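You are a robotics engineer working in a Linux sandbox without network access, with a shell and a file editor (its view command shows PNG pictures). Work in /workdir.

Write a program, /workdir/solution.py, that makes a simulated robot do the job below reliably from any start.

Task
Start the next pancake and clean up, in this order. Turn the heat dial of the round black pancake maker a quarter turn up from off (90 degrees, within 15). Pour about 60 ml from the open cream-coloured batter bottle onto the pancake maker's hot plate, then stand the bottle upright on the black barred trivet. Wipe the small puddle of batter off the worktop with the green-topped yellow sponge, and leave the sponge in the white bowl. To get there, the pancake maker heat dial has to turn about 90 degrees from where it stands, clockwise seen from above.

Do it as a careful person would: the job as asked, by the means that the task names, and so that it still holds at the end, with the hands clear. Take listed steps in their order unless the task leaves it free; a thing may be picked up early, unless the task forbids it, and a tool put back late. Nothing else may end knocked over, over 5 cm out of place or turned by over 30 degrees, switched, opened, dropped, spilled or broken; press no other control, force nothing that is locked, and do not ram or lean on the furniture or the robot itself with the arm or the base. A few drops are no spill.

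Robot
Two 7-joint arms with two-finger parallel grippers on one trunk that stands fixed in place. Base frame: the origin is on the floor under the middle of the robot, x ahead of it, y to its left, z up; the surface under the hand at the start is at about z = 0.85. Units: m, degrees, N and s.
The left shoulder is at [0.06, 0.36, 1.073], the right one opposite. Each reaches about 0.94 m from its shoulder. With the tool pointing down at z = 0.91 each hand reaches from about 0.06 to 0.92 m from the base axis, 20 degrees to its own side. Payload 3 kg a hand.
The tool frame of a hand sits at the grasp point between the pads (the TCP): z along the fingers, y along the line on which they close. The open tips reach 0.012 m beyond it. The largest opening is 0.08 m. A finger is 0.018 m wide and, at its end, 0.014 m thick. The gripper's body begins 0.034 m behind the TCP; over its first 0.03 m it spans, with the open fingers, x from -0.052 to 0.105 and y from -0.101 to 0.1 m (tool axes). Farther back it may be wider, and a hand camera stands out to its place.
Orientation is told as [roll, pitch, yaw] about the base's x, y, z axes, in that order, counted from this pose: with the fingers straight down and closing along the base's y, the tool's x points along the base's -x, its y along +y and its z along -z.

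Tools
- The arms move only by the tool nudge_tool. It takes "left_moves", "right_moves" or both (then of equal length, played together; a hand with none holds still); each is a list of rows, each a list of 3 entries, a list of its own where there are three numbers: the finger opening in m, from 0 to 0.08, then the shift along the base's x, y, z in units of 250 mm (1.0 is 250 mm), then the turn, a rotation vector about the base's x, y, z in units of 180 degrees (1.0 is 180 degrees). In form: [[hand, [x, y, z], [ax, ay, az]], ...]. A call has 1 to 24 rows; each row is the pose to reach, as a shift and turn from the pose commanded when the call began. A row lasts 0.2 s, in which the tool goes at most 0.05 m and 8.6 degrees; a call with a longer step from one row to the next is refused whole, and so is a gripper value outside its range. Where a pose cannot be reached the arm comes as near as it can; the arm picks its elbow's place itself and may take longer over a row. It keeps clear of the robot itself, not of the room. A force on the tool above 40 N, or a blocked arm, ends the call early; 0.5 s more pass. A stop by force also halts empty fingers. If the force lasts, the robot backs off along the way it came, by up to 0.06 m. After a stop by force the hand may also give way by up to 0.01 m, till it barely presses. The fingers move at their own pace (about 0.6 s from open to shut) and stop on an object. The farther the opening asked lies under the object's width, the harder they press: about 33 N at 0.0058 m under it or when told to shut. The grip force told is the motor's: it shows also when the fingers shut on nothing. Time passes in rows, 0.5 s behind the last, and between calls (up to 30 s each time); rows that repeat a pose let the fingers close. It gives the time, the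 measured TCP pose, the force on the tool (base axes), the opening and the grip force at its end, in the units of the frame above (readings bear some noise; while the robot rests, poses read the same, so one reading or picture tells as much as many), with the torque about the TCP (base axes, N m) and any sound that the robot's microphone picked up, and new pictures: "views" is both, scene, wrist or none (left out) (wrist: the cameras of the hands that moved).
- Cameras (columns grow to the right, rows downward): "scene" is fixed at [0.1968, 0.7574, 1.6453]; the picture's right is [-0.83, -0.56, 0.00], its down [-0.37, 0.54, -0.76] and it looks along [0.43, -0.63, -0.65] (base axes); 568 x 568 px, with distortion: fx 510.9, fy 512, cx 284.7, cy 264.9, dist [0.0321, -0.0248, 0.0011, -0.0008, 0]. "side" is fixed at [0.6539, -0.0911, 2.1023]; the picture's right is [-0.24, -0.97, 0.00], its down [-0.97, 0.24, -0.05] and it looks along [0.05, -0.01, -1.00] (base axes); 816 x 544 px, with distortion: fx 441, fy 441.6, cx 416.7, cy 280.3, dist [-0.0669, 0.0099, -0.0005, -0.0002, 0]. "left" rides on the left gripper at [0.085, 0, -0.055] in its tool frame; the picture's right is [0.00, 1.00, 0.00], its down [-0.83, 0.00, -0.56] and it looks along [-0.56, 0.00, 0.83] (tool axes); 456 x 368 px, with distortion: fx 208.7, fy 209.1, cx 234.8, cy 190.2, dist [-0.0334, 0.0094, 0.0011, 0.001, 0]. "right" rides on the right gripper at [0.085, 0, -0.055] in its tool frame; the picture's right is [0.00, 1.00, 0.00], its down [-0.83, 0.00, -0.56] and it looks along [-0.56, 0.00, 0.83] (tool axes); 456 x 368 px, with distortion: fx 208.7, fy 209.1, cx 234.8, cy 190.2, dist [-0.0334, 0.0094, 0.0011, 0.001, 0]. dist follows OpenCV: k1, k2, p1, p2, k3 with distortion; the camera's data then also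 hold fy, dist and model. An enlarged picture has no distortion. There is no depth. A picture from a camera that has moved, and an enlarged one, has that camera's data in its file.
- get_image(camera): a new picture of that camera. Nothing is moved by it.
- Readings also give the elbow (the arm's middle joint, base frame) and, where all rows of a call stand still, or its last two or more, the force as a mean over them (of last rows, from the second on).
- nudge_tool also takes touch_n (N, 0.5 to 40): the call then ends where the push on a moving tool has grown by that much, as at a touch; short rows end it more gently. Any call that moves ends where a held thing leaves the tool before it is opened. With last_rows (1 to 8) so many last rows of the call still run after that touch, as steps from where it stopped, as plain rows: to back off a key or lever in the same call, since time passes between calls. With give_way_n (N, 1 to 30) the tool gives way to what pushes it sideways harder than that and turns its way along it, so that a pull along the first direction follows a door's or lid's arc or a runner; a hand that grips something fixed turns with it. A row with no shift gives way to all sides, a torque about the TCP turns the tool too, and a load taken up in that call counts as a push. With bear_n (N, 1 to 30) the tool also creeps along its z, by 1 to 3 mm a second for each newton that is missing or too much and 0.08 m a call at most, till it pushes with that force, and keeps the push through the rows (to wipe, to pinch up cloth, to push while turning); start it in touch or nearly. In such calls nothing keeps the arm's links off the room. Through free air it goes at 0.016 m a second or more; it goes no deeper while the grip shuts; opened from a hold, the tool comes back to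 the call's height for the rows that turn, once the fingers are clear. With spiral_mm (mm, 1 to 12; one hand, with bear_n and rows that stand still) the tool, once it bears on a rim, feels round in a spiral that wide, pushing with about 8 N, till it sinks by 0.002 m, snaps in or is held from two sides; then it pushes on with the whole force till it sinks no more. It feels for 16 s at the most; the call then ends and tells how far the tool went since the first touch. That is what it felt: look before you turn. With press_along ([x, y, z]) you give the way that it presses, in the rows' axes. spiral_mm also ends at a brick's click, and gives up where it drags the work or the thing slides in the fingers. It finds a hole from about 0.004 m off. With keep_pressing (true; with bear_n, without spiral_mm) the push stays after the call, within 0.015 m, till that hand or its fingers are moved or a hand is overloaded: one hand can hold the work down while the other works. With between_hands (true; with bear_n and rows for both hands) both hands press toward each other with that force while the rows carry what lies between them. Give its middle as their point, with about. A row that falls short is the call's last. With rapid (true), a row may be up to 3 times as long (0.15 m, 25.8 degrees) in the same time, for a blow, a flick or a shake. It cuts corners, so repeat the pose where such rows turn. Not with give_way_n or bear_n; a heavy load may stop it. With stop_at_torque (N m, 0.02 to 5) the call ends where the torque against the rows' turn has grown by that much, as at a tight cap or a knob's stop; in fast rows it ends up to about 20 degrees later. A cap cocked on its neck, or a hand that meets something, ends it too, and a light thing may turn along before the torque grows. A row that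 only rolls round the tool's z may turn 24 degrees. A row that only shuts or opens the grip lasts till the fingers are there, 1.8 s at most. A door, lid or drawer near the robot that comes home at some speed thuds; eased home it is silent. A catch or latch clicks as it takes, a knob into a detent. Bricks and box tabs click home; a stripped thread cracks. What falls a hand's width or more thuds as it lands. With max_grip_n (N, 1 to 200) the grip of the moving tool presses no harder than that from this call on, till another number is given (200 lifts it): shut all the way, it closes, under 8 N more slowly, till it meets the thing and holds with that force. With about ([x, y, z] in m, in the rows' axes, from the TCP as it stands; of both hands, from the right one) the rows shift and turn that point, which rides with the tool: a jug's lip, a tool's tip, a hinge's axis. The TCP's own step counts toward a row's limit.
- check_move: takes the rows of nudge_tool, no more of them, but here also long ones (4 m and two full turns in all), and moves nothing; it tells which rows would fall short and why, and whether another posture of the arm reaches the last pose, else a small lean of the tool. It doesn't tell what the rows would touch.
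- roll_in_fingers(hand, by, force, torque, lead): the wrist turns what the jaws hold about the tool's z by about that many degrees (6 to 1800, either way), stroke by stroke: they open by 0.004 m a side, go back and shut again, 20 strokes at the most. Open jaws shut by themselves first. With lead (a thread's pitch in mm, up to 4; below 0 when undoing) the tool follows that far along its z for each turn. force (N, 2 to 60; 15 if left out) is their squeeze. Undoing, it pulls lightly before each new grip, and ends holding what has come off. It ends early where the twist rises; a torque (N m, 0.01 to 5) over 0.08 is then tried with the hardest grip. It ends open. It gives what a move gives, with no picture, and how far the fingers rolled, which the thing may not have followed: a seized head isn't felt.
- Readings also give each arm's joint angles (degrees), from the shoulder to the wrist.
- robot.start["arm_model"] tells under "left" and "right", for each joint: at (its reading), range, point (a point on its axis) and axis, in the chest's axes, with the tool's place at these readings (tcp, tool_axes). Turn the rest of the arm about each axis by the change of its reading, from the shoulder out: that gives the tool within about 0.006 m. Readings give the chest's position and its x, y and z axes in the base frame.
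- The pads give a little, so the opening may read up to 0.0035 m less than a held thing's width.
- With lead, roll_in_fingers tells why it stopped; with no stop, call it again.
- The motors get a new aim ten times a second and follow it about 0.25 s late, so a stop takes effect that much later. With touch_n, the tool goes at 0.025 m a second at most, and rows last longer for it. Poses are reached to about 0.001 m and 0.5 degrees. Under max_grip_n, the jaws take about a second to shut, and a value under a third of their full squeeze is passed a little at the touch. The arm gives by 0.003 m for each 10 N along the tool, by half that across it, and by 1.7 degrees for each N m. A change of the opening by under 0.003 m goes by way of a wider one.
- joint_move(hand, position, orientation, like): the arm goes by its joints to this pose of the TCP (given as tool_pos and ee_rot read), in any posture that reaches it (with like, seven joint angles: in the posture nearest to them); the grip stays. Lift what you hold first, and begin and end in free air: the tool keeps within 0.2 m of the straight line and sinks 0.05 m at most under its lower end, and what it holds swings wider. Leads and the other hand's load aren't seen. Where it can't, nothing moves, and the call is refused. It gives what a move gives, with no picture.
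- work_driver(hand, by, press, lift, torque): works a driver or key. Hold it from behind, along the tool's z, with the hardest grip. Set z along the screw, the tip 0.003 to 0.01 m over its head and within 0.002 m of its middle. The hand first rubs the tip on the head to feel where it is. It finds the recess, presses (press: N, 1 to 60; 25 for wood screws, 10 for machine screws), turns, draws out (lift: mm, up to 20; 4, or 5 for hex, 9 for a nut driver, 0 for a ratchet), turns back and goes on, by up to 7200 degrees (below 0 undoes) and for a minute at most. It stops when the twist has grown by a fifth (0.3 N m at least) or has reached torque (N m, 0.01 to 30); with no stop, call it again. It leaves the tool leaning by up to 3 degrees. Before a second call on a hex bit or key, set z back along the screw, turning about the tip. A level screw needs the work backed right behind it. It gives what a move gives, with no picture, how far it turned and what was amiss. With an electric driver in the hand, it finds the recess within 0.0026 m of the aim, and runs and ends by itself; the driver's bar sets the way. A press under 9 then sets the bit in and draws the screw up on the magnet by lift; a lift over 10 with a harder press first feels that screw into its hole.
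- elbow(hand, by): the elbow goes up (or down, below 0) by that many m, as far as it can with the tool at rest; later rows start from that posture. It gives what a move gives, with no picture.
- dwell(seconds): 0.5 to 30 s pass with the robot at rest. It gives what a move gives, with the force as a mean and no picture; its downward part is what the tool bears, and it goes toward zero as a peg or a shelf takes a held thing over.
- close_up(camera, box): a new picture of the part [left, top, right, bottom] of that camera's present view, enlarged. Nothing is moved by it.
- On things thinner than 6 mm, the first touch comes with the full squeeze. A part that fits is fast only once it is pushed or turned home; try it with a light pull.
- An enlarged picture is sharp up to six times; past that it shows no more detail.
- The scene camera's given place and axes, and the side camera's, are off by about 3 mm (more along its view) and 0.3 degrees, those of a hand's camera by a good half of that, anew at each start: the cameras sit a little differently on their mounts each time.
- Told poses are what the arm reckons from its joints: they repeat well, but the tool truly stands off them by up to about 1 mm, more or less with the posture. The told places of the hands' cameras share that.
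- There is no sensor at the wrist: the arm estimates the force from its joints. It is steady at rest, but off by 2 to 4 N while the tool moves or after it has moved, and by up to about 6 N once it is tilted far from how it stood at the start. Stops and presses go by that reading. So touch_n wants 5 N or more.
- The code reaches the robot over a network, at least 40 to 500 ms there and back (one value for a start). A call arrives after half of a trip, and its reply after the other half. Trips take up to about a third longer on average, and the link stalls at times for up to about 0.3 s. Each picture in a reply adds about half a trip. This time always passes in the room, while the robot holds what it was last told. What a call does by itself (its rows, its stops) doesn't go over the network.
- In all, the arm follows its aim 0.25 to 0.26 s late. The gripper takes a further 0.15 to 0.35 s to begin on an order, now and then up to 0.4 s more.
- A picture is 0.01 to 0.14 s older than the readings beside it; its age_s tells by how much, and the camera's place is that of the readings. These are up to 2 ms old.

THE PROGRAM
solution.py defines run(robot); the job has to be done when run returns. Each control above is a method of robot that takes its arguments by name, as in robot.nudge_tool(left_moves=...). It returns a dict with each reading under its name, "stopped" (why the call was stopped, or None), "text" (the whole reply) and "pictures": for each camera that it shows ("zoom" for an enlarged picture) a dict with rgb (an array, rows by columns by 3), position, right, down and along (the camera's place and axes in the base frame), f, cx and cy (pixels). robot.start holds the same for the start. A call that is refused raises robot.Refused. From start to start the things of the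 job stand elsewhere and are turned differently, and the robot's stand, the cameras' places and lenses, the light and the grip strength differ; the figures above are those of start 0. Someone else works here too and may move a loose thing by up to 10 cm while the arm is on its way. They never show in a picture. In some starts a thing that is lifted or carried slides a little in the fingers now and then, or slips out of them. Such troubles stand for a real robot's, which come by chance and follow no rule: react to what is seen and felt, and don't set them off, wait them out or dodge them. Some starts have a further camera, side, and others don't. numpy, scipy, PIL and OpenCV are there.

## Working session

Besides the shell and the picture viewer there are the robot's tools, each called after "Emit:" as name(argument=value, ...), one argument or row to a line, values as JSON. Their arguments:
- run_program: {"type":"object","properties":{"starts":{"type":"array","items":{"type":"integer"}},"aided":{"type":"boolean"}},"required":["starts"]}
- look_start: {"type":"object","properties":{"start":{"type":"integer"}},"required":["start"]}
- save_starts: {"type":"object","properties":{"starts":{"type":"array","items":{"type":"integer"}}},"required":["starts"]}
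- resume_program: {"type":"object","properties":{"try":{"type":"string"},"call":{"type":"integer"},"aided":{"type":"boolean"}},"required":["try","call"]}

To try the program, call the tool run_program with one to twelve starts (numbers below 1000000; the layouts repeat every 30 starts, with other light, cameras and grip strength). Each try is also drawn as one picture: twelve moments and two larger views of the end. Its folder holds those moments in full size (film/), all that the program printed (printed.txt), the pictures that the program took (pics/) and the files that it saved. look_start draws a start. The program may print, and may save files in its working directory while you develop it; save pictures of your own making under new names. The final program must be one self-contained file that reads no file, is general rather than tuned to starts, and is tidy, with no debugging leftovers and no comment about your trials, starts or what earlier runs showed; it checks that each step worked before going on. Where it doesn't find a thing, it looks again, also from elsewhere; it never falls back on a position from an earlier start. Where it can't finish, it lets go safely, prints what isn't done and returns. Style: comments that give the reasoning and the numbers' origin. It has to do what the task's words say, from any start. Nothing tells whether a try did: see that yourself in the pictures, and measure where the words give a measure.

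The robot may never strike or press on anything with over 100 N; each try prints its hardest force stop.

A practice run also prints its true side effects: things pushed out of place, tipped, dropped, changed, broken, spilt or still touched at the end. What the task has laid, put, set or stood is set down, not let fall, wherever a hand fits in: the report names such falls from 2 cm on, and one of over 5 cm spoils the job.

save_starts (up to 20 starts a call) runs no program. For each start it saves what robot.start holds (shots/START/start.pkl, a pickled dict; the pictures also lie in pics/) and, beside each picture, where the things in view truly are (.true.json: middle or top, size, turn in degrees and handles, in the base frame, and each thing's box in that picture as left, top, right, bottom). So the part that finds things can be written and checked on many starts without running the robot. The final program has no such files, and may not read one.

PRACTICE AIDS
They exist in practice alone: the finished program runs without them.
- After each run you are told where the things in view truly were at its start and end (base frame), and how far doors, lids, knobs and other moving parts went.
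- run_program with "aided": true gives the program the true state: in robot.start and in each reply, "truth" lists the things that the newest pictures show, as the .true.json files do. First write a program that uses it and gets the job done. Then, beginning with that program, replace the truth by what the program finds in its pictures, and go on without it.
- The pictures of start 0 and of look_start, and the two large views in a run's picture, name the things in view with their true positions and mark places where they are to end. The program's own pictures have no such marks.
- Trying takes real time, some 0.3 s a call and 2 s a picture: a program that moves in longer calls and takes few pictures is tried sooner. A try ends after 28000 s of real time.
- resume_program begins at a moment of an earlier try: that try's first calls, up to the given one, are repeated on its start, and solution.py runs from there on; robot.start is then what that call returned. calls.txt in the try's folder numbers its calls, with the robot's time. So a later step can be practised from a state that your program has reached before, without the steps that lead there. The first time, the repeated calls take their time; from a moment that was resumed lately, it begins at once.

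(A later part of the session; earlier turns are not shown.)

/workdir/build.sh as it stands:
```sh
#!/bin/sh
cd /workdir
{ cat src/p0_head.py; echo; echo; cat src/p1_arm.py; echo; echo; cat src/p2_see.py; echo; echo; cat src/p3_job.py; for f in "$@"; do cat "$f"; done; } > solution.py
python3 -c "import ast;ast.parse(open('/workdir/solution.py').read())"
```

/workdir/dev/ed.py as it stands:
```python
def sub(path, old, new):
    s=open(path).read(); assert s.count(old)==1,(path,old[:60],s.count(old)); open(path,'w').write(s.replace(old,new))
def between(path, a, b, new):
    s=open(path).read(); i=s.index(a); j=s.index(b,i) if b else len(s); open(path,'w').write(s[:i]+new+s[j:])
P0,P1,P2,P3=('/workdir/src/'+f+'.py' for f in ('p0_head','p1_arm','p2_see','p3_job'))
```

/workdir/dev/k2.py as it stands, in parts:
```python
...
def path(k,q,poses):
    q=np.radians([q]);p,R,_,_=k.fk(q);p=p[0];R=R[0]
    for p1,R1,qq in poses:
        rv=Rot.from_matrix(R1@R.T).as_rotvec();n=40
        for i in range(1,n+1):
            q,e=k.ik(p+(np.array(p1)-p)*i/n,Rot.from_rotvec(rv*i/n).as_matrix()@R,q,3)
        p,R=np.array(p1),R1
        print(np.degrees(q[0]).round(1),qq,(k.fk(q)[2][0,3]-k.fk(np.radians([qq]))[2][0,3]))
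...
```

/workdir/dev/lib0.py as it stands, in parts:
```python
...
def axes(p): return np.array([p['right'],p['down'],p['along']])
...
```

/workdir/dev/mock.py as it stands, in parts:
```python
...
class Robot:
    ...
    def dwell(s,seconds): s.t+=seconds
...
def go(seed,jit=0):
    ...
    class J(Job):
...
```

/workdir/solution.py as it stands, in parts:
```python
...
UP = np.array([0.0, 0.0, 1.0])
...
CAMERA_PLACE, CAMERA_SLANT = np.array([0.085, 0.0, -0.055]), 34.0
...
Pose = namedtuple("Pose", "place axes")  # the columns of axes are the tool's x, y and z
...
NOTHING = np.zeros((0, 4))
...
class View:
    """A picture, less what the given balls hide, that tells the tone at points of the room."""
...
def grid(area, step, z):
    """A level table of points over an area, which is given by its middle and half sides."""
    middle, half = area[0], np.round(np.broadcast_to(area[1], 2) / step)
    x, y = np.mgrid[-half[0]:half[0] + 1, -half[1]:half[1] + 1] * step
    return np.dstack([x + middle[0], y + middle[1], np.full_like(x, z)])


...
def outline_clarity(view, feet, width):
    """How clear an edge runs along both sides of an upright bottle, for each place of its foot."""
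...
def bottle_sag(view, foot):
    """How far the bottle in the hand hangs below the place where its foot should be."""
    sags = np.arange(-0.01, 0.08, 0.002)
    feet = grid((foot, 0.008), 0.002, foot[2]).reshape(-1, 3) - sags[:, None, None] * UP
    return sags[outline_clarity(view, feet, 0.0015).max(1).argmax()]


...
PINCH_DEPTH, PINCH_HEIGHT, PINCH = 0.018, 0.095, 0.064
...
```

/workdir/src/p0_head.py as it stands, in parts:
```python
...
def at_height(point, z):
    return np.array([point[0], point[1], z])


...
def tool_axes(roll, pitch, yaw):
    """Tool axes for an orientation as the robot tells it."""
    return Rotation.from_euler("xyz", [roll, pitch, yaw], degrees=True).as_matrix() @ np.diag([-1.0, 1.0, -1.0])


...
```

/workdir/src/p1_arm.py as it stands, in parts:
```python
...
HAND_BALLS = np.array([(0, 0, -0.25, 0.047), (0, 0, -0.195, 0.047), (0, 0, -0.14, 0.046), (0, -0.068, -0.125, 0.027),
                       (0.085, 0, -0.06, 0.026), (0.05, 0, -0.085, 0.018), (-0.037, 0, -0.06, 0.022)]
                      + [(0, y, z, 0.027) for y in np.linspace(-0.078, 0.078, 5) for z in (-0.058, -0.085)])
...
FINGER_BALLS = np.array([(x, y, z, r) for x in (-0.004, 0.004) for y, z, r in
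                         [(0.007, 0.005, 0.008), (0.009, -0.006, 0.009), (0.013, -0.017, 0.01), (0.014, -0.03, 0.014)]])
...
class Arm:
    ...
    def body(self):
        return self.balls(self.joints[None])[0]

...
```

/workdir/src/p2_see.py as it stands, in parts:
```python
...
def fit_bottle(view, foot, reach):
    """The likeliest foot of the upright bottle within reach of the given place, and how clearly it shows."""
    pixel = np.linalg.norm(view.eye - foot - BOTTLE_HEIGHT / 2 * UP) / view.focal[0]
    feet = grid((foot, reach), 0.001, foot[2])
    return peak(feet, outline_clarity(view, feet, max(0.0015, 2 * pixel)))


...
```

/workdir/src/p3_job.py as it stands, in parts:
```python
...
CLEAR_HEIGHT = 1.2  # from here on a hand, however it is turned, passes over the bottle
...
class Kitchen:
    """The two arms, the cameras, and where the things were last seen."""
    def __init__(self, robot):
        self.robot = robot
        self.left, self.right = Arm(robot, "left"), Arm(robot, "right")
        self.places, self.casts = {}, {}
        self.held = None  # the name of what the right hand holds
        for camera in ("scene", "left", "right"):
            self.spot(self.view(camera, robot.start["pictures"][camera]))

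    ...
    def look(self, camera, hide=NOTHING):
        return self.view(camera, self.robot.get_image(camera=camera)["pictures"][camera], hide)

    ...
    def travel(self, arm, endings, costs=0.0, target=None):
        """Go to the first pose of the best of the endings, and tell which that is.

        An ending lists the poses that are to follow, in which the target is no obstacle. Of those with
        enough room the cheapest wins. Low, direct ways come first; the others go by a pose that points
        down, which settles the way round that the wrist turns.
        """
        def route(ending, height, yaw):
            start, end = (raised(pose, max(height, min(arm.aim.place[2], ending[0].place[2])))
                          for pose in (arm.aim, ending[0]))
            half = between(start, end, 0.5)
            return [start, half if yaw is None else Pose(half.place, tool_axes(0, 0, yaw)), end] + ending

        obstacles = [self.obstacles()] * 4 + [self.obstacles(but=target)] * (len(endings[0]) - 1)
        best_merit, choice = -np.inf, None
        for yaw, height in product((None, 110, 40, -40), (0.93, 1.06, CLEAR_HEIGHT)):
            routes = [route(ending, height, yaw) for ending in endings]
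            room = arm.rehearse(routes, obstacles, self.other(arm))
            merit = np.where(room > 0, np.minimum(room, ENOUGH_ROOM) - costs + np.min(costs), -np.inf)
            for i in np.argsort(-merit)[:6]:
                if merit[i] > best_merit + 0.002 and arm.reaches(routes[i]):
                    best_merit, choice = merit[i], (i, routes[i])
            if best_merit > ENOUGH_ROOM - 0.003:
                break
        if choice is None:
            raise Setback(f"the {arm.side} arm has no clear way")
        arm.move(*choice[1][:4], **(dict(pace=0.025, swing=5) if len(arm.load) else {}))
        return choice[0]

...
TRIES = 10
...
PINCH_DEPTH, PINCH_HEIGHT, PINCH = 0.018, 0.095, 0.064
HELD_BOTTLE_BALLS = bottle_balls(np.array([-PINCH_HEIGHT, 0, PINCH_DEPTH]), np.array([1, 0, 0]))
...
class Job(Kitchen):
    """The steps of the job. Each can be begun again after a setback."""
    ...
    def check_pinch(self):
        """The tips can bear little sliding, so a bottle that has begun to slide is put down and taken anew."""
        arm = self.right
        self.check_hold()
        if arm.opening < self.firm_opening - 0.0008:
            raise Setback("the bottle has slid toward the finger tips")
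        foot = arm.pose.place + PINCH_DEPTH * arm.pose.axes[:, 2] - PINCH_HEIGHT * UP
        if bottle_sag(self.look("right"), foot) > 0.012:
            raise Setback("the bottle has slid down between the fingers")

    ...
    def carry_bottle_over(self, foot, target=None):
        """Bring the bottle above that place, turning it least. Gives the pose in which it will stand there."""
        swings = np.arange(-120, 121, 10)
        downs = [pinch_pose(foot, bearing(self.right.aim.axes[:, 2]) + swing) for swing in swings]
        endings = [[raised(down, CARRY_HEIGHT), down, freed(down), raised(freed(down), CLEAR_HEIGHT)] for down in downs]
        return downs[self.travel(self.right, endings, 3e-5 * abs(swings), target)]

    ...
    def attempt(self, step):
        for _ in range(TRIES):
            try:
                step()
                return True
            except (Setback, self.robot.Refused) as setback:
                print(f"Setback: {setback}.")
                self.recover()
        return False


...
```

View /tmp/a.png

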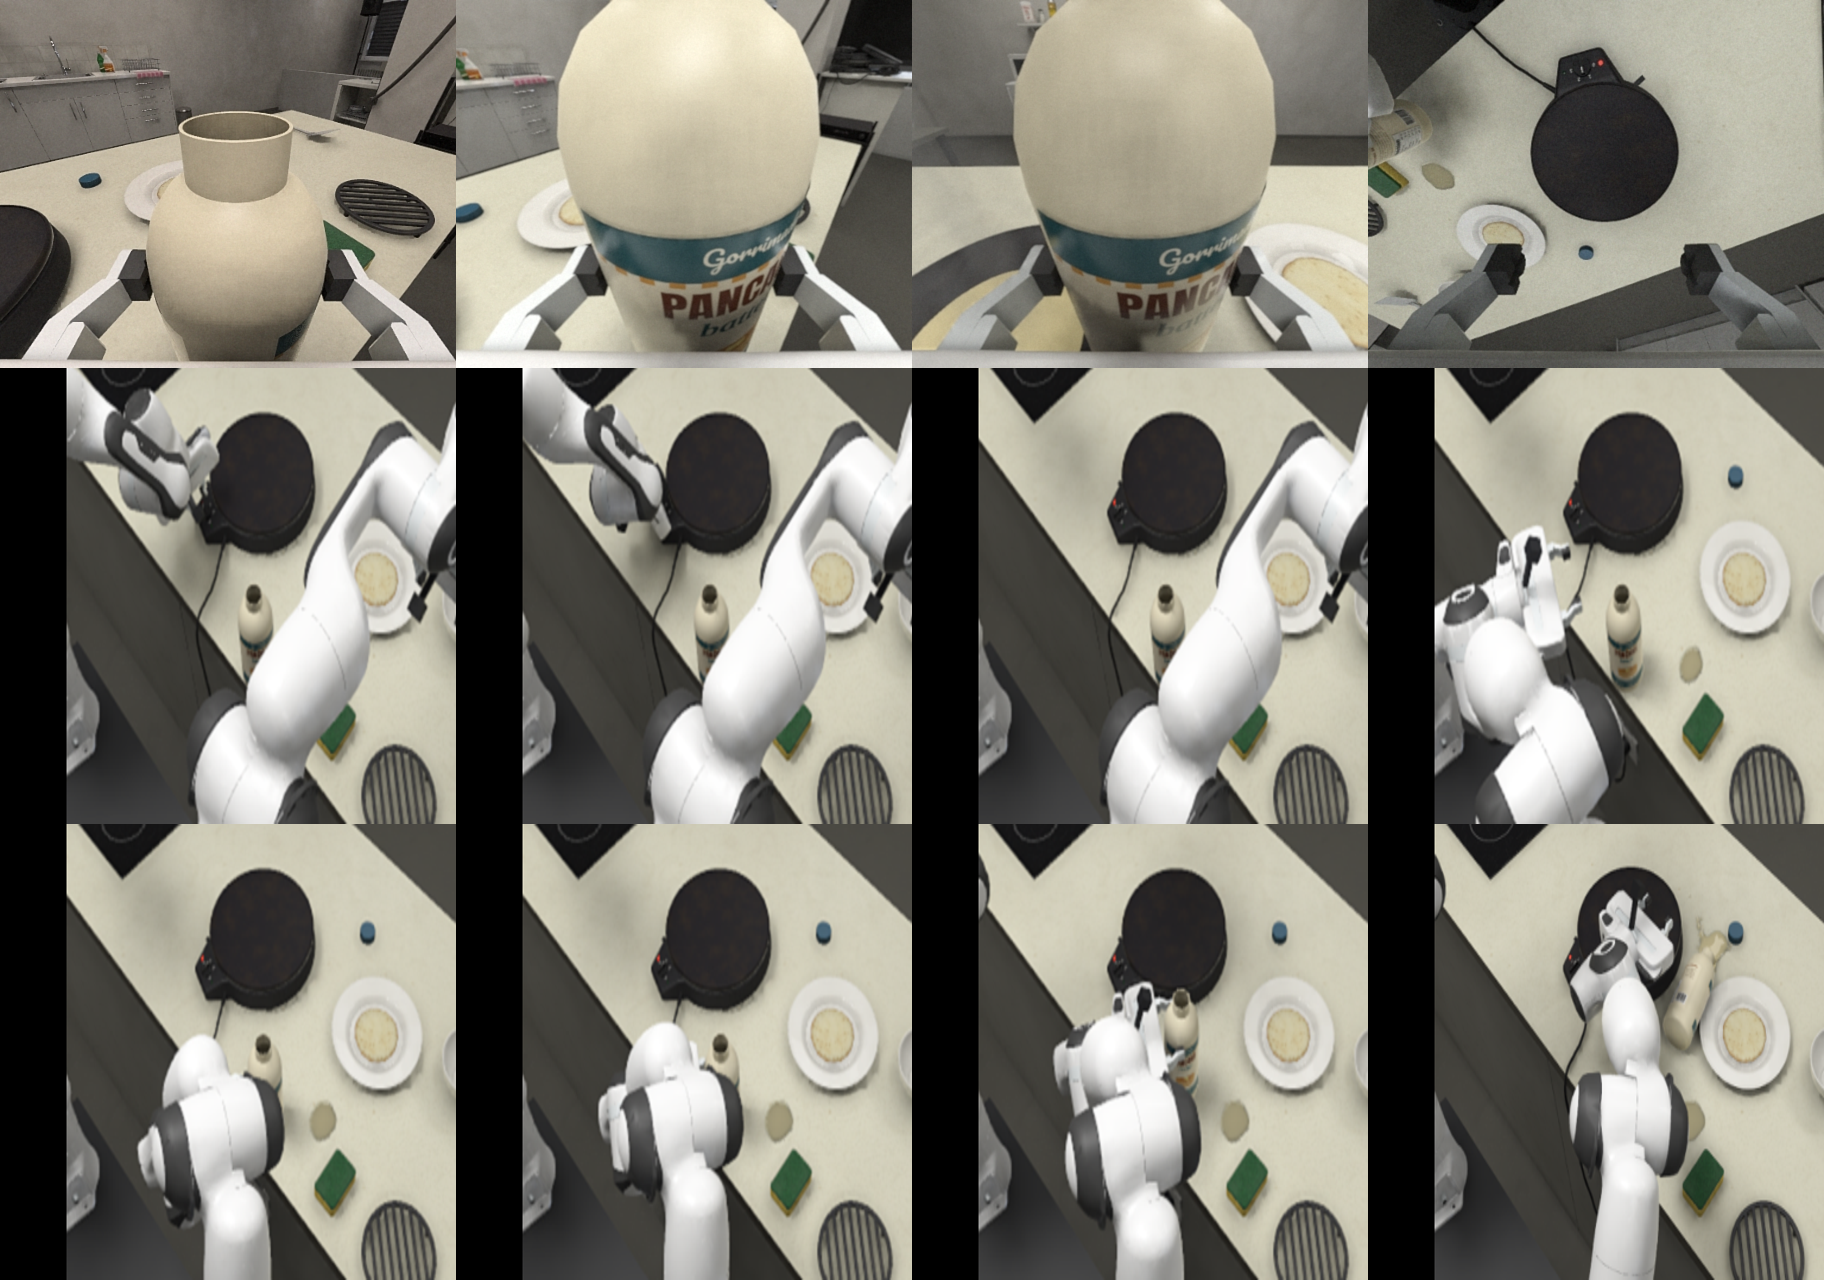

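```bash
cd /workdir && cat runs/033_start460117/pics/085_right.json; echo; cat dev/v.py; cat > /tmp/sag.py <<'EOF'
import sys, json; sys.path.insert(0,'/workdir')
from solution import *
from PIL import Image
np.set_printoptions(precision=2, suppress=True, linewidth=200)
def load(f):
    p=json.load(open(f+'.json')); p['rgb']=np.array(Image.open(f+'.png').convert('RGB')); return p
def toolpose(p):
    r,d,a=(np.array(p[k]) for k in ('right','down','along'))
    s,c=np.sin(np.radians(34)),np.cos(np.radians(34))
    z=c*a-s*d; x=-s*a-c*d
    ax=np.column_stack([x,r,z]); return Pose(np.array(p['position'])-ax@CAMERA_PLACE,ax)
if __name__=='__main__':
  for f in ['runs/033_start460117/pics/085_right','runs/032_start700016/pics/078_right']:
    p=load(f); v=View(p,NOTHING); t=toolpose(p)
    foot=t.place+PINCH_DEPTH*t.axes[:,2]-PINCH_HEIGHT*UP
    sags = np.arange(-0.01, 0.08, 0.002)
    feet = grid((foot, 0.008), 0.002, foot[2]).reshape(-1, 3) - sags[:, None, None] * UP
    print(t.place, outline_clarity(v, feet, 0.0015).max(1), bottle_sag(v,foot))
EOF
python3 /tmp/sag.py
```

```text
{"position": [0.4063, 0.0338, 1.1293], "right": [-0.5747, -0.8184, -0.003], "down": [-0.4581, 0.3248, -0.8274], "along": [0.6781, -0.4742, -0.5615], "f": 208.7, "cx": 234.8, "cy": 190.2, "fy": 209.1, "dist": [-0.0334, 0.0094, 0.0011, 0.001, 0], "model": "radial", "age_s": 0.068}
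"""Views pickled by trace.py."""
import sys,glob,pickle,re,warnings;warnings.simplefilter('ignore')
sys.path.insert(0,'/workdir/dev')
from common import sheet
LOG=[]
for f in ('p0_head','p1_arm','p2_see','p3_job'): exec(open(f'/workdir/src/{f}.py').read())
def VV(run,s,n):
    d=pickle.load(open(f'/workdir/runs/{run:03d}_start{s}/v{n:03d}.pkl','rb'));p=dict(d['p'],rgb=cv2.imdecode(d['png'],1))
    v=View(p,d['balls'],d['cast']);v.d=d;v.rgb=p['rgb'];return v
def views(run,s,pat):
    return [int(m[1]) for l in open(f'/workdir/runs/{run:03d}_start{s}/trace.txt') if (m:=re.match(r' +view (\d+) (.*)',l)) and re.search(pat,m[2])]
def starts(run): return sorted(int(d.split('start')[1]) for d in glob.glob(f'/workdir/runs/{run:03d}_start*'))
def show(v): return np.where(np.isnan(v.tones),(v.rgb*[1,.6,.6]),v.rgb).astype(np.uint8)
[0.45 0.   1.04] [0.49 0.49 0.53 0.59 0.47 0.49 0.41 0.43 0.48 0.42 0.48 0.53 0.48 0.43 0.44 0.47 0.42 0.47 0.48 0.54 0.52 0.5  0.47 0.48 0.5  0.56 0.55 0.57 0.6  0.61 0.57 0.66 0.76 0.77 0.63 0.62 0.6  0.63 0.56
 0.49 0.44 0.5  0.46 0.44 0.46] 0.056
[ 0.46 -0.06  1.04] [0.6  0.66 0.66 0.65 0.67 0.79 0.82 0.85 0.76 0.6  0.63 0.52 0.46 0.42 0.42 0.42 0.39 0.37 0.35 0.37 0.35 0.35 0.32 0.32 0.37 0.36 0.37 0.36 0.36 0.36 0.35 0.33 0.36 0.39 0.37 0.37 0.32 0.35 0.31
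 0.3  0.33 0.31 0.28 0.28 0.26] 0.004
```

```bash
cd /workdir && cat > /tmp/sag2.py <<'EOF'
import sys; sys.path.insert(0,'/tmp')
from sag import *
def hand(t,opening=0.0796):
    finger = FINGER_BALLS + [0, opening / 2, 0, 0]
    h = np.vstack([HAND_BALLS, finger, finger * [1, -1, 1, 1], HELD_BOTTLE_BALLS][:N]); h[:,:3]=t.place+h[:,:3]@t.axes.T; return h
for N in (3,4):
 for d,n in [('runs/033_start460117/pics/','085_right'),('runs/032_start700016/pics/','078_right')]:
    cast=View(load(d+'000_right'),NOTHING).cast
    p=load(d+n); t=toolpose(p); v=View(p,hand(t),cast)
    foot=t.place+PINCH_DEPTH*t.axes[:,2]-PINCH_HEIGHT*UP
    sags = np.arange(-0.01, 0.08, 0.002)
    feet = grid((foot, 0.008), 0.002, foot[2]).reshape(-1, 3) - sags[:, None, None] * UP
    print(N, np.isnan(v.tones).mean(), outline_clarity(v, feet, 0.0015).max(1), bottle_sag(v,foot))
EOF
python3 /tmp/sag2.py; grep -h bottle_sag runs/031_*/trace.txt | awk '{printf "%.3f\n",$2}' | sort | uniq -c;  for r in 017 018 019 020 021 022 026 028; do echo $r $(grep -h bottle_sag runs/${r}_*/trace.txt | awk '{printf "%.3f\n",$2}' | sort | uniq -c | tr '\n' ';'); done
```

```text
3 0.1667381769641495 [0.44 0.4  0.43 0.51 0.43 0.4  0.4  0.41 0.4  0.4  0.4  0.45 0.45 0.4  0.4  0.48 0.4  0.4  0.47 0.45 0.48 0.48 0.46 0.48 0.46 0.51 0.54 0.56 0.57 0.56 0.54 0.63 0.77 0.71 0.61 0.66 0.58 0.6  0.53
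 0.51 0.45 0.5  0.44 0.43 0.43] 0.054
3 0.1667381769641495 [0.54 0.57 0.61 0.61 0.66 0.8  0.85 0.82 0.73 0.56 0.53 0.44 0.41 0.42 0.42 0.37 0.4  0.33 0.34 0.37 0.33 0.33 0.33 0.32 0.35 0.33 0.35 0.38 0.4  0.4  0.36 0.35 0.37 0.37 0.37 0.37 0.33 0.34 0.31
 0.32 0.34 0.33 0.34 0.33 0.32] 0.002
4 0.7459954233409611 [0. 0. 0. 0. 0. 0. 0. 0. 0. 0. 0. 0. 0. 0. 0. 0. 0. 0. 0. 0. 0. 0. 0. 0. 0. 0. 0. 0. 0. 0. 0. 0. 0. 0. 0. 0. 0. 0. 0. 0. 0. 0. 0. 0. 0.] -0.01
4 0.7459477498093059 [0. 0. 0. 0. 0. 0. 0. 0. 0. 0. 0. 0. 0. 0. 0. 0. 0. 0. 0. 0. 0. 0. 0. 0. 0. 0. 0. 0. 0. 0. 0. 0. 0. 0. 0. 0. 0. 0. 0. 0. 0. 0. 0. 0. 0.] -0.01
     37 -0.010
017
018
019 18 -0.010;
020 26 -0.010;
021 24 -0.010;
022 26 -0.010;
026 37 -0.010;
028 39 -0.010;
```

```bash
cd /workdir && cat > /tmp/sag3.py <<'EOF'
import sys,glob; sys.path.insert(0,'/tmp')
from sag import *
def hand(t,opening=0.0796):
    finger = FINGER_BALLS + [0, opening / 2, 0, 0]
    h = np.vstack([HAND_BALLS, finger, finger * [1, -1, 1, 1]]); h[:,:3]=t.place+h[:,:3]@t.axes.T; return h
def held_views(runs):
  for r in runs:
    for d in sorted(glob.glob(f'/workdir/runs/{r}_*/pics/')):
        cast=View(load(d+'000_right'),NOTHING).cast; out=[]
        for f in sorted(glob.glob(d+'*_right.json')):
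            t=toolpose(json.load(open(f)))
            if abs(t.place[2]-1.045)<0.006 and t.axes[2,0]>0.99: out.append((f[:-5],t))
        yield d,cast,out
if __name__=='__main__':
  for d,cast,fs in held_views(sys.argv[1:]):
    o=[]
    for f,t in fs:
        v=View(load(f),hand(t),cast)
        foot=t.place+PINCH_DEPTH*t.axes[:,2]-PINCH_HEIGHT*UP
        if fit_bottle(v,at_height(foot+0.1*t.axes[:,2],0.85),0.008)[1]>0.7: o.append('|'); continue
        sags = np.arange(-0.01, 0.08, 0.002)
        feet = grid((foot, 0.008), 0.002, foot[2]).reshape(-1, 3) - sags[:, None, None] * UP
        c=outline_clarity(v, feet, 0.0015).max(1)
        o.append(f"{f[-9:-6]}:{sags[c.argmax()]*1000:.0f}({c.max():.2f})")
    print(d.split('/')[3],' '.join(o),flush=True)
EOF
(python3 /tmp/sag3.py 026 028 > /tmp/s1.txt &  python3 /tmp/sag3.py 031 032 033 > /tmp/s2.txt; wait); cat /tmp/s1.txt /tmp/s2.txt
```

```text
026_start45 | 076:0(0.91) 084:2(0.83) 097:2(0.91)
026_start46 | 071:-2(0.89) 079:0(0.90) 092:0(0.85)
026_start47 | 077:2(0.79) 085:0(0.87) 100:0(0.77)
026_start48 | 087:-2(0.83) 094:2(0.95) 107:-2(0.94)
026_start49 | 081:2(0.87) 089:2(0.84) 102:2(0.83)
026_start50 | 080:-2(0.81) 088:0(0.88) 101:-2(0.89)
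026_start51 | 072:4(0.84) 079:2(0.86) 092:4(0.85)
026_start52 | 072:2(0.80) 079:2(0.92) 092:2(0.95)
026_start53 | | 122:0(0.78) 129:2(0.84) 142:2(0.84)
026_start54 | 070:0(0.85) 078:-2(0.79) 096:0(0.79)
026_start55 | 076:0(0.82) 123:78(0.43) 135:0(0.82) 142:2(0.82) 154:2(0.80)
026_start56 | 083:0(0.84) 091:2(0.85) 106:0(0.83)
028_start54 | 071:-2(0.86) 078:0(0.84) 094:-2(0.82)
028_start55 | | 120:2(0.79) 127:2(0.80) 144:0(0.85)
028_start57 058:54(0.43) 076:-2(0.85) | 139:-4(0.81) 146:-2(0.84) 161:-2(0.75)
028_start58 | 070:8(0.90) 078:12(0.85) 095:10(0.83)
028_start59 | 082:0(0.83) 090:2(0.83) 103:2(0.77)
028_start61 | 083:-2(0.77) 090:0(0.84) 110:-2(0.73)
028_start62 | 070:2(0.84) 078:0(0.84) 098:-2(0.85)
028_start63 | | 122:24(0.73) | 185:0(0.88) 192:0(0.82) 204:0(0.82)
028_start64 | 074:2(0.90) | 128:2(0.81) 135:2(0.83) 147:2(0.84)
028_start65 | 083:0(0.85) 091:0(0.89) 104:0(0.84)
028_start66 | 069:6(0.81) 077:4(0.85) 099:2(0.84)
028_start67 | 083:0(0.87) 091:-2(0.88) 104:0(0.82)
031_start68 | 084:4(0.85) 091:4(0.88) 110:4(0.87)
031_start69 | 077:0(0.81) 084:0(0.91) 099:0(0.92)
031_start70 | 086:0(0.90) 094:2(0.88) 107:2(0.82)
031_start71 | 080:2(0.90) 087:2(0.91) 100:2(0.84)
031_start72 | 093:-2(0.82) 100:0(0.86) 114:-2(0.86)
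031_start73 | 077:10(0.89) 084:10(0.83) 098:8(0.86)
031_start74 | 076:2(0.79) 083:6(0.85) 104:4(0.87)
031_start75 | 085:26(0.77) 092:26(0.85) 106:26(0.85)
031_start76 | 078:2(0.91) 085:0(0.90) | 157:4(0.88)
031_start77 | 080:0(0.93) 087:0(0.86) 100:0(0.87)
031_start78 | 089:0(0.92) 096:2(0.83) 109:0(0.81)
031_start79 | 076:2(0.82) | 135:2(0.71) 142:2(0.88) 155:0(0.85)
032_start100010 | 086:0(0.84) 093:0(0.90) 108:0(0.87)
032_start123479 | 087:0(0.86) 095:0(0.85) | 167:-2(0.82)
032_start200031 | 077:2(0.87) 084:0(0.96) 099:0(0.89)
032_start234570 | 095:-2(0.81) 103:-2(0.88) | 199:6(0.72)
032_start300022 | 088:2(0.76) 095:4(0.80) 108:2(0.76)
032_start345691 | 079:-2(0.86) | 138:2(0.75) | 203:-2(0.82) 210:0(0.83) 222:-2(0.83)
032_start400013 | 078:0(0.83) 085:2(0.81) 102:0(0.77)
032_start500034 | 079:0(0.96) 086:0(0.87) 099:0(0.87)
032_start600025 | 093:8(0.84) 100:6(0.85) 114:8(0.87)
032_start700016 | 078:2(0.85) 086:2(0.84) 099:2(0.82) 145:62(0.42) 157:0(0.74)
032_start800037 | 087:2(0.86) 095:2(0.88) 108:0(0.86)
032_start900028 | 084:2(0.78) | 157:2(0.81) 163:4(0.83) 182:2(0.79)
033_start410102 | 085:-2(0.87) 092:0(0.78) 106:-4(0.79)
033_start420033 | 086:0(0.86) 093:0(0.85) | 179:-2(0.82)
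033_start430114 | 078:-2(0.80) 085:-2(0.83) 100:-2(0.80)
033_start440105 | 078:2(0.93) 085:4(0.88) 103:4(0.78)
033_start450036 | 093:-2(0.80) 100:0(0.86) 114:-2(0.81)
033_start460117 | 085:54(0.77)
033_start470108 | 077:0(0.83) 085:4(0.85) 098:0(0.82)
033_start480039 | 086:2(0.87) | 153:2(0.80) 160:2(0.79) 176:2(0.78)
033_start490120 | 080:0(0.87) 087:0(0.90) 101:0(0.82)
033_start510041 | 094:0(0.87) 101:0(0.88) 114:0(0.82)
033_start520122 | 077:0(0.87) 085:4(0.81) | 155:2(0.83)
033_start530113 | 085:-2(0.89) 093:2(0.85) 106:2(0.80)
```

```bash
cd /workdir && cat > dev/x7.py <<'EOF'


def run(robot):
    Kitchen.spot = lambda *a: None
    Kitchen.view = lambda *a: None
    robot.start["pictures"] = dict(scene=0, left=0, right=0)
    job = Job(robot)
    A = np.array
    job.places = {"pancake maker": A([.731, .238, .912]), "trivet": A([.53, -.402, .868]), "bowl": A([.716, -.523, .918]),
                  "dinner plate": A([.805, -.15, .872]), "sponge": A([.452, -.259, 0]), "bottle": A([.46, -.07, .85])}
    arm = job.right
    job.held, arm.load, arm.grip = "bottle", HELD_BOTTLE_BALLS, PINCH
    def show(*route, **k):
        for p in route: print(p.place.round(3), "fingers", p.axes[:, 2].round(2))
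    arm.move = show
    job.carry_bottle_over(job.places["trivet"], "trivet")
EOF
./build.sh dev/x7.py
```

```text
(no output)
```

Emit:
resume_program(
  try="032_start700016",
  call=83,
)

```text
start 700016: the program ran to its end; ended at 149 s after 1 calls; force stops 0; side effects: batter is still touched; sponge was laid on the spill, not wiped over it; picture: runs/036_start700016/film.png
truly, at the start (base frame, m): pancake maker heat dial middle [0.556, 0.292, 0.894], turned to 0.0 degrees (shut 0.0, open 180.0); batter bottle middle [0.461, -0.073, 0.956], turned -116.0 degrees; pancake maker middle [0.709, 0.245, 0.883], turned 163.0 degrees; trivet middle [0.53, -0.402, 0.859], turned -89.0 degrees; sponge middle [0.452, -0.259, 0.866]; cereal bowl middle [0.716, -0.523, 0.884], turned 97.0 degrees
truly, at the end (base frame, m): pancake maker heat dial middle [0.556, 0.292, 0.894], turned to 88.9 degrees (shut 0.0, open 180.0); batter bottle middle [0.73, 0.102, 1.056], turned -62.0 degrees; pancake maker middle [0.709, 0.245, 0.883], turned 163.0 degrees; trivet middle [0.53, -0.402, 0.859], turned -89.0 degrees; sponge middle [0.452, -0.259, 0.866]; cereal bowl middle [0.716, -0.523, 0.884], turned 97.0 degrees; pancake middle [0.806, -0.15, 0.86]; dinner plate middle [0.805, -0.15, 0.861], turned 180.0 degrees; bottle cap middle [0.98, 0.03, 0.859], turned -180.0 degrees
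truly, parts that move: pancake maker heat dial turns from 0 (shut) to 180 (open) degrees: 0 at the start, 0 to 88.9 on the way, 88.9 at the end
[0.711 0.103 1.045] fingers [ 1. -0. -0.]
[ 0.621 -0.141  1.045] fingers [ 0.71 -0.71 -0.  ]
[ 0.53  -0.384  1.045] fingers [-0. -1.  0.]
[ 0.53  -0.384  1.045] fingers [-0. -1.  0.]
```

```bash
cd /workdir && cat > dev/x8.py <<'EOF'


def run(robot):
    print(robot.start["right_tool_pos"], robot.start["right_ee_rot"], "fingers", tool_axes(*robot.start["right_ee_rot"])[:, 2].round(2))
EOF
./build.sh dev/x8.py
```

```text
(no output)
```

Emit:
resume_program(
  try="032_start700016",
  call=84,
)

```text
start 700016: the program ran to its end; ended at 154 s after 0 calls; force stops 0; side effects: batter is still touched; sponge was laid on the spill, not wiped over it; picture: runs/037_start700016/film.png
truly, at the start (base frame, m): pancake maker heat dial middle [0.556, 0.292, 0.894], turned to 0.0 degrees (shut 0.0, open 180.0); batter bottle middle [0.461, -0.073, 0.956], turned -116.0 degrees; pancake maker middle [0.709, 0.245, 0.883], turned 163.0 degrees; trivet middle [0.53, -0.402, 0.859], turned -89.0 degrees; sponge middle [0.452, -0.259, 0.866]; cereal bowl middle [0.716, -0.523, 0.884], turned 97.0 degrees
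truly, at the end (base frame, m): pancake maker heat dial middle [0.556, 0.292, 0.894], turned to 88.9 degrees (shut 0.0, open 180.0); batter bottle middle [0.647, -0.127, 0.973], turned -146.0 degrees; pancake maker middle [0.709, 0.245, 0.883], turned 163.0 degrees; trivet middle [0.53, -0.402, 0.859], turned -89.0 degrees; sponge middle [0.452, -0.259, 0.866]; cereal bowl middle [0.716, -0.523, 0.884], turned 97.0 degrees; pancake middle [0.807, -0.15, 0.86]; dinner plate middle [0.805, -0.15, 0.861], turned -180.0 degrees; bottle cap middle [0.98, 0.03, 0.859], turned -180.0 degrees
truly, parts that move: pancake maker heat dial turns from 0 (shut) to 180 (open) degrees: 0 at the start, 0 to 88.9 on the way, 88.9 at the end
[0.6262, -0.106, 1.0619] [-7.4, 12.7, 117.2] fingers [ 0.21 -0.14 -0.97]
```

```bash
cd /workdir && python3 - <<'EOF'
import sys; sys.path.insert(0,'dev')
from ed import *
sub(P3,'''        down, which settles the way round that the wrist turns.
''','''        down, which settles the way round that the wrist turns. Those are no ways for the open bottle.
''')
sub(P3,'''        for yaw, height in product((None, 110, 40, -40), (0.93, 1.06, CLEAR_HEIGHT)):''',
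'''        detours = () if arm is self.right and self.held == "bottle" else (110, 40, -40)
        for yaw, height in product((None, *detours), (0.93, 1.06, CLEAR_HEIGHT)):''')
sub(P3,'''        if bottle_sag(self.look("right"), foot) > 0.012:
''','''        picture = self.robot.get_image(camera="right")["pictures"]["right"]
        without_load = arm.body()[:-len(arm.load)]
        # The foot is carried 34 mm above the hot plate; more than half of that has to remain.
        if bottle_sag(View(picture, without_load, self.casts["right"]), foot) > 0.015:
''')
EOF
./build.sh; cat dev/mock.py
```

```text
"""Routes only: the job on a stand-in robot with true places."""
import sys,time,types
sys.path.insert(0,'/workdir/dev')
from common import load
for f in ('p0_head','p1_arm','p2_see','p3_job'): exec(open(f'/workdir/src/{f}.py').read().replace('(i, routes[i])\n','(i, routes[i]); self.dbg = (yaw, height, int(i), round(room[i], 3), int((room > 0).sum()), len(room))\n'))
class Robot:
    class Refused(Exception): pass
    def __init__(s,d):
        s.start=d;s.t=0;s.a={k:Arm(s,k) for k in('left','right')};s.r=dict(d)
    def dwell(s,seconds): s.t+=seconds
    def joint_move(s,hand,position,orientation,like):
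        a=s.a[hand];q=np.radians(like)[None]
        for _ in range(6): q,e=a.follow(q,Pose(a.aim.place[None],a.aim.axes[None]))
        a.joints=q[0];s.r[hand+'_joint angles']=np.degrees(a.joints);return s.r
    def check_move(s,**k): return {'text':''}
    def nudge_tool(s,**k):
        sd='left' if 'left_moves' in k else 'right';a=s.a[sd];base=a.aim;short=False
        for g,sh,rv in k[sd+'_moves']:
            p=Pose(base.place+.25*np.array(sh),Rotation.from_rotvec(np.pi*np.array(rv)).as_matrix()@base.axes)
            assert steps_needed(a.aim,p,.05,8.6)==1
            a.aim=p;q,e=a.follow(a.joints[None],Pose(p.place[None],p.axes[None]));a.joints=q[0];short|=e[0]>.004;s.t+=.2
        s.t+=.8
        o={0.064:.0795,0:.008 if sd=='left' else .035}.get(g,g)
        s.r.update({'t':s.t,sd+'_tool_pos':p.place,sd+'_ee_rot':Rotation.from_matrix(p.axes@np.diag([-1.,1,-1])).as_euler('xyz',degrees=True),sd+'_opening':o,sd+'_joint angles':np.degrees(a.joints),'stopped':'touch' if k.get('touch_n')==7 and g==.064 and p.place[2]<.958 else None,'text':'out of reach' if short else ''})
        return s.r
def go(seed,jit=0):
    d,T=load(seed%30);c=lambda n:np.array(T[n]['centre']);rng=np.random.default_rng(seed)
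    sc=np.array(T['sponge']['corners']);mk=at_height(c('pancake maker')+.023*heading(-17),.912)
    P={'pancake maker':mk,'trivet':at_height(c('trivet'),.868),'bowl':at_height(c('cereal bowl'),.918),'dinner plate':c('pancake maker')+[.096,-.395,0],'bottle':at_height(c('batter bottle'),.85),'sponge':at_height(c('sponge'),bearing(sc[1]-sc[0]))}
    pud=c('pancake maker')+[-.14,-.405,0];out=[]
    RR={'pancake maker':.17,'trivet':.09,'bowl':.075,'dinner plate':.128,'bottle':.042,'sponge':.054}
    while jit:
        n=['bottle','trivet','bowl','sponge'][rng.integers(4)];dl=rng.uniform(.06,.1)*heading(rng.uniform(0,360));q=P[n]+dl
        if all(apart(q,P[m])>RR[n]+RR[m]+.01 for m in P if m!=n) and q[0]-RR[n]*.7>c('pancake maker')[0]-.30: P[n]=q;out.append(f'moved {n} {dl[:2].round(2)} to {q[:2].round(2)}');break
    R=Robot(d)
    class J(Job):
        n=0
        def view(s,*a): return types.SimpleNamespace(eye=np.zeros(3))
        look=look_closely=view
        def locate(s,name,*a): return s.places.get(name,P[name])
        ml=0
        def poured(s):
            if s.right.aim.axes[2,0]<0: s.ml+=12
            return s.ml
        def sponge_in_bowl(s): s.find('bowl',s.right,.4);return True
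        def batter_on_worktop(s,t,dist,area):
            s.watch(s.right,at_height(t,.85),dist);s.n+=1
            return at_height(pud,.85)+.038*heading(np.arange(0,360,2.)) if s.n<3 else []
        def travel(s,arm,*a,**k):
            f=sys._getframe(1);nm=f.f_code.co_name;nm+=':'+str(f.f_back.f_locals.get('name',''))[:4] if nm=='watch' else '';t=time.time()
            try: r=Job.travel(s,arm,*a,**k)
            except Setback as e: out.append(f'!!{nm} {e}');raise
            if V or s.dbg[3]<.009 or time.time()-t>8: out.append(f'{nm}/{arm.side[0]} {s.dbg} {time.time()-t:.0f}s'.replace('np.float64','')+(f' q{np.degrees(arm.joints).round()} {arm.aim.place.round(2)}\n' if V else ''))
            return r
    g=globals();ang=iter([0,0,90]+[90]*9)
    g['find_panel']=lambda *a:163.;g['fit_bottle']=lambda v,f,*a:(f,1);sg=iter(([0,.03,0,0,.03] if SLIDE else [])+[0]*99);g['bottle_sag']=lambda *a:next(sg);g['read_dial']=lambda v,p,f:(p,next(ang));g['print']=lambda x:out.append(x) if x.startswith(('Set','Not')) and 'slid down' not in x else None
    t=time.time();job=J(R)
    for st in (job.take_stock,job.turn_dial,job.pour,job.stand_bottle,job.wipe,job.leave_sponge):
        if not job.attempt(st): out.append(f'FAIL {st.__name__}');break
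    return f'{seed} sim {R.t:.0f}s cpu {time.time()-t:.0f}s '+' | '.join(out)
if __name__=='__main__':
    import warnings;warnings.simplefilter('ignore')
    V=int(sys.argv[2]);SLIDE=int(sys.argv[4]);TRIES=3;from multiprocessing import Pool
    with Pool(2) as p:
        for r in p.starmap(go,[(s,int(sys.argv[3])) for s in eval(sys.argv[1])],1): sys.stdout.write(r+'\n')
```

```bash
cd /workdir && python3 - <<'EOF'
import sys; sys.path.insert(0,'dev')
from ed import *
M='dev/mock.py'
sub(M,"        o={0.064:.0795,0:.008 if sd=='left' else .035}.get(g,g)\n","""        import traceback;names=[f.name for f in traceback.extract_stack()]
        o={0.064:.064 if 'set_bottle_down' in names and 'set_grip' in names else .0795,0:.008 if sd=='left' else .035}.get(g,g)
        if sd=='right' and g==.064 and 'tip' not in names:
            for _,sh,rv in k['right_moves']: assert (Rotation.from_rotvec(np.pi*np.array(rv)).as_matrix()@base.axes)[2,0]>.999,'bottle tilted'
""")
sub(M,"    def dwell(s,seconds)","    def get_image(s,camera): return {'pictures':{camera:0}}\n    def dwell(s,seconds)")
sub(M,"    t=time.time();job=J(R)\n","    t=time.time();job=J(R);job.casts['right']=0;g['View']=lambda *a:0\n")
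EOF
time OMP_NUM_THREADS=1 timeout 560 python3 dev/mock.py 'range(30)' 0 0 1 2>&1 | cut -c1-260
```

```text
0 sim 329s cpu 22s leave_sponge/r (None, 0.93, 17, (0.006), 14, 35) 3s
1 sim 329s cpu 16s 
2 sim 321s cpu 12s 
3 sim 325s cpu 18s leave_sponge/r (None, 0.93, 17, (0.006), 17, 35) 3s
4 sim 322s cpu 14s leave_sponge/r (None, 0.93, 10, (0.007), 24, 35) 3s
5 sim 326s cpu 14s leave_sponge/r (None, 0.93, 15, (0.006), 18, 35) 3s
6 sim 320s cpu 12s 
7 sim 323s cpu 14s leave_sponge/r (None, 0.93, 15, (0.006), 19, 35) 3s
8 sim 323s cpu 17s stroke_over/r (None, 0.93, 6, (0.007), 1, 12) 2s
9 sim 325s cpu 16s leave_sponge/r (None, 0.93, 17, (0.006), 16, 35) 3s
10 sim 323s cpu 12s 
11 sim 327s cpu 18s leave_sponge/r (None, 0.93, 22, (0.003), 8, 35) 3s
12 sim 319s cpu 18s 
13 sim 322s cpu 14s 
14 sim 322s cpu 11s 
15 sim 325s cpu 13s 
16 sim 322s cpu 12s 
17 sim 320s cpu 12s 
18 sim 327s cpu 16s 
19 sim 317s cpu 14s stroke_over/r (None, 0.93, 6, (0.007), 1, 12) 2s
20 sim 328s cpu 10s 
21 sim 323s cpu 17s 
22 sim 334s cpu 16s leave_sponge/r (None, 0.93, 15, (0.006), 22, 35) 3s
23 sim 327s cpu 14s 
24 sim 327s cpu 14s leave_sponge/r (None, 0.93, 22, (0.003), 11, 35) 3s
25 sim 323s cpu 10s 
26 sim 320s cpu 13s 
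27 sim 326s cpu 13s 
28 sim 324s cpu 12s 
29 sim 268s cpu 17s Setback: the right arm did not get through: out of reach. | Setback: the right arm did not get through: out of reach. | FAIL stand_bottle
real	3m42.983s
user	6m34.738s
sys	0m32.602s
```

```bash
cd /workdir && OMP_NUM_THREADS=1 python3 dev/mock.py '[29]' 1 0 1 2>&1 | cut -c1-200 | tail -32
```

```text
 | read/l (None, 0.93, 0, (0.035), 1, 1) 0s q[-13. -10.   3. 144.  -5.  56. -23.] [0.46 0.44 0.97]
 | park/l (None, 0.93, 0, (0.041), 1, 1) 0s q[-22. -18.  -8. 112.  -3.  86. -29.] [0.45 0.6  1.25]
 | watch:bott/r (None, 0.93, 5, (0.027), 47, 80) 0s q[ 25.   7.  24.  80.  12. 106.  51.] [0.39 0.07 1.27]
 | take_bottle/r (110, 0.93, 16, (0.016), 8, 22) 2s q[ 33. -22.  55. 143. -79.  75. -51.] [0.25 0.07 1.16]
 | watch:panc/l (None, 0.93, 14, (0.036), 63, 80) 0s q[  8.  -9. -14. 100.  -4.  92. -36.] [0.55 0.43 1.26]
 | pour/r (None, 0.93, 0, (0.01), 5, 5) 0s q[  29.   52.   42.   82. -133.   80.  -60.] [0.61 0.25 1.04]
 | carry_bottle_over/r (None, 0.93, 12, (0.016), 6, 25) 0s q[  17.    6.   61.  142. -103.   88.  -35.] [0.35 0.07 1.04]
 | park/l (None, 0.93, 0, (0.043), 1, 1) 0s q[ -3. -20. -23. 111.  -8.  87. -25.] [0.45 0.6  1.25]
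 | park/r (110, 0.93, 0, (0.034), 1, 1) 0s q[ 5. -3. -7. 96. -0. 87. -2.] [ 0.6  -0.38  1.25]
 | park/l (None, 0.93, 0, (0.048), 1, 1) 0s q[ -4. -20. -23. 111.  -8.  87. -25.] [0.45 0.6  1.25]
 | watch:bott/r (None, 0.93, 5, (0.027), 47, 80) 1s q[ 25.   7.  24.  80.  12. 106.  51.] [0.39 0.07 1.27]
 | take_bottle/r (110, 0.93, 16, (0.016), 8, 22) 1s q[ 33. -22.  55. 143. -79.  75. -51.] [0.25 0.07 1.16]
 | watch:panc/l (None, 0.93, 14, (0.036), 63, 80) 0s q[  8.  -9. -14. 100.  -4.  92. -36.] [0.55 0.43 1.26]
 | pour/r (None, 0.93, 0, (0.01), 5, 5) 0s q[  29.   52.   42.   82. -133.   80.  -60.] [0.61 0.25 1.04]
 | carry_bottle_over/r (None, 0.93, 12, (0.016), 6, 25) 0s q[  18.    6.   61.  142. -103.   88.  -35.] [0.35 0.07 1.04]
 | park/l (None, 0.93, 0, (0.043), 1, 1) 0s q[ -3. -20. -23. 111.  -8.  87. -25.] [0.45 0.6  1.25]
 | park/r (110, 0.93, 0, (0.034), 1, 1) 0s q[ 5. -3. -7. 96. -0. 87. -2.] [ 0.6  -0.38  1.25]
 | watch:triv/r (None, 0.93, 5, (0.046), 63, 80) 0s q[  1. -18.  -4. 107.  -2. 111.  -3.] [ 0.43 -0.39  1.27]
 | watch:bott/r (None, 0.93, 5, (0.027), 47, 80) 0s q[ 21.   7.  28.  80.  11. 105.  51.] [0.39 0.07 1.27]
 | park/l (None, 0.93, 0, (0.048), 1, 1) 0s q[ -4. -20. -23. 111.  -8.  87. -25.] [0.45 0.6  1.25]
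 | watch:bott/r (None, 0.93, 5, (0.048), 48, 80) 0s q[ 21.   7.  28.  80.  11. 105.  51.] [0.39 0.07 1.27]
 | take_bottle/r (110, 0.93, 16, (0.014), 6, 22) 1s q[ 27. -26.  60. 143. -76.  71. -52.] [0.25 0.07 1.16]
 | Setback: the right arm did not get through: out of reach. | park/l (None, 0.93, 0, (0.048), 1, 1) 0s q[ -4. -20. -23. 111.  -8.  87. -25.] [0.45 0.6  1.25]
 | park/r (40, 1.06, 0, (0.018), 1, 1) 0s q[-8. -3.  6. 96.  0. 87. -2.] [ 0.6  -0.38  1.25]
 | watch:triv/r (None, 0.93, 5, (0.046), 63, 80) 0s q[  1. -18.  -4. 107.  -2. 111.  -3.] [ 0.43 -0.39  1.27]
 | watch:bott/r (None, 0.93, 5, (0.027), 47, 80) 0s q[ 21.   7.  28.  80.  11. 105.  51.] [0.39 0.07 1.27]
 | park/l (None, 0.93, 0, (0.048), 1, 1) 0s q[ -4. -20. -23. 111.  -8.  87. -25.] [0.45 0.6  1.25]
 | watch:bott/r (None, 0.93, 5, (0.048), 48, 80) 0s q[ 21.   7.  28.  80.  11. 105.  51.] [0.39 0.07 1.27]
 | take_bottle/r (110, 0.93, 16, (0.014), 6, 22) 1s q[ 27. -26.  60. 143. -76.  71. -52.] [0.25 0.07 1.16]
 | Setback: the right arm did not get through: out of reach. | park/l (None, 0.93, 0, (0.048), 1, 1) 0s q[ -4. -20. -23. 111.  -8.  87. -25.] [0.45 0.6  1.25]
 | park/r (40, 1.06, 0, (0.018), 1, 1) 0s q[-8. -3.  6. 96.  0. 87. -2.] [ 0.6  -0.38  1.25]
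 | FAIL stand_bottle
```

```bash
cd /workdir && sed -i "s/short|=e\[0\]>.004;s.t+=.2/short|=e[0]>.004;s.t+=.2\n            if e[0]>.004 and V: import traceback;sys.stdout.write(f'SHORT {e} {np.degrees(q[0]).round()} {p.place.round(3)} {[(f.name,f.lineno) for f in traceback.extract_stack()][-6:-3]} {np.degrees(a.limits).round().tolist()}\\\\n')/" dev/mock.py && OMP_NUM_THREADS=1 python3 - <<'EOF' 2>&1 | grep SHORT | head -5 | cut -c1-400
import sys; sys.path.insert(0,'dev')
import mock
mock.V=1; mock.SLIDE=1; mock.TRIES=3
mock.go(29)
EOF
```

```text
SHORT [0.0096553] [ 14.  10.  80. 144. -92. 100. -35.] [0.249 0.068 1.045] [('stand_bottle', 448), ('take_bottle', 309), ('move', 86)] [[-164.0, 164.0], [-99.0, 99.0], [-164.0, 164.0], [6.0, 174.0], [-164.0, 164.0], [-33.0, 179.0], [-209.0, 119.0]]
SHORT [0.0096553] [ 14.  10.  80. 144. -92. 100. -35.] [0.249 0.068 1.045] [('stand_bottle', 448), ('take_bottle', 309), ('move', 86)] [[-164.0, 164.0], [-99.0, 99.0], [-164.0, 164.0], [6.0, 174.0], [-164.0, 164.0], [-33.0, 179.0], [-209.0, 119.0]]
```

```bash
cd /workdir && python3 - <<'EOF'
import sys; sys.path.insert(0,'dev')
from ed import *
sub(P3,'''        self.held = None  # the name of what the right hand holds
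''','''        self.held = None  # the name of what the right hand holds
        self.variety, self.chance = 0.0, np.random.default_rng(0)  # up to so much is added to a route's cost
''')
sub(P3,'''        best_merit, choice = -np.inf, None
''','''        costs = costs + self.variety * self.chance.random(len(endings))
        best_merit, choice = -np.inf, None
''')
sub(P3,'''        for _ in range(TRIES):
            try:
''','''        """Try a step till it works; from the fourth try on with other routes, grips and viewpoints."""
        for failed in range(TRIES):
            self.variety = 0.003 if failed >= 3 else 0.0
            try:
''')
EOF
./build.sh dev/trace.py; sed -i 's/TRIES=3;/TRIES=6;/' dev/mock.py; OMP_NUM_THREADS=1 timeout 560 python3 dev/mock.py '[29]+list(range(30,60))' 0 0 1 2>&1 | cut -c1-260 | grep -v 'leave_sponge/r (None, 0.93' | grep -v 's $'
```

```text
29 sim 393s cpu 21s Setback: the right arm did not get through: out of reach. | Setback: the right arm did not get through: out of reach.
38 sim 323s cpu 16s stroke_over/r (None, 0.93, 6, (0.007), 1, 12) 2s
49 sim 317s cpu 12s stroke_over/r (None, 0.93, 6, (0.007), 1, 12) 2s
59 sim 393s cpu 20s Setback: the right arm did not get through: out of reach. | Setback: the right arm did not get through: out of reach.
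```

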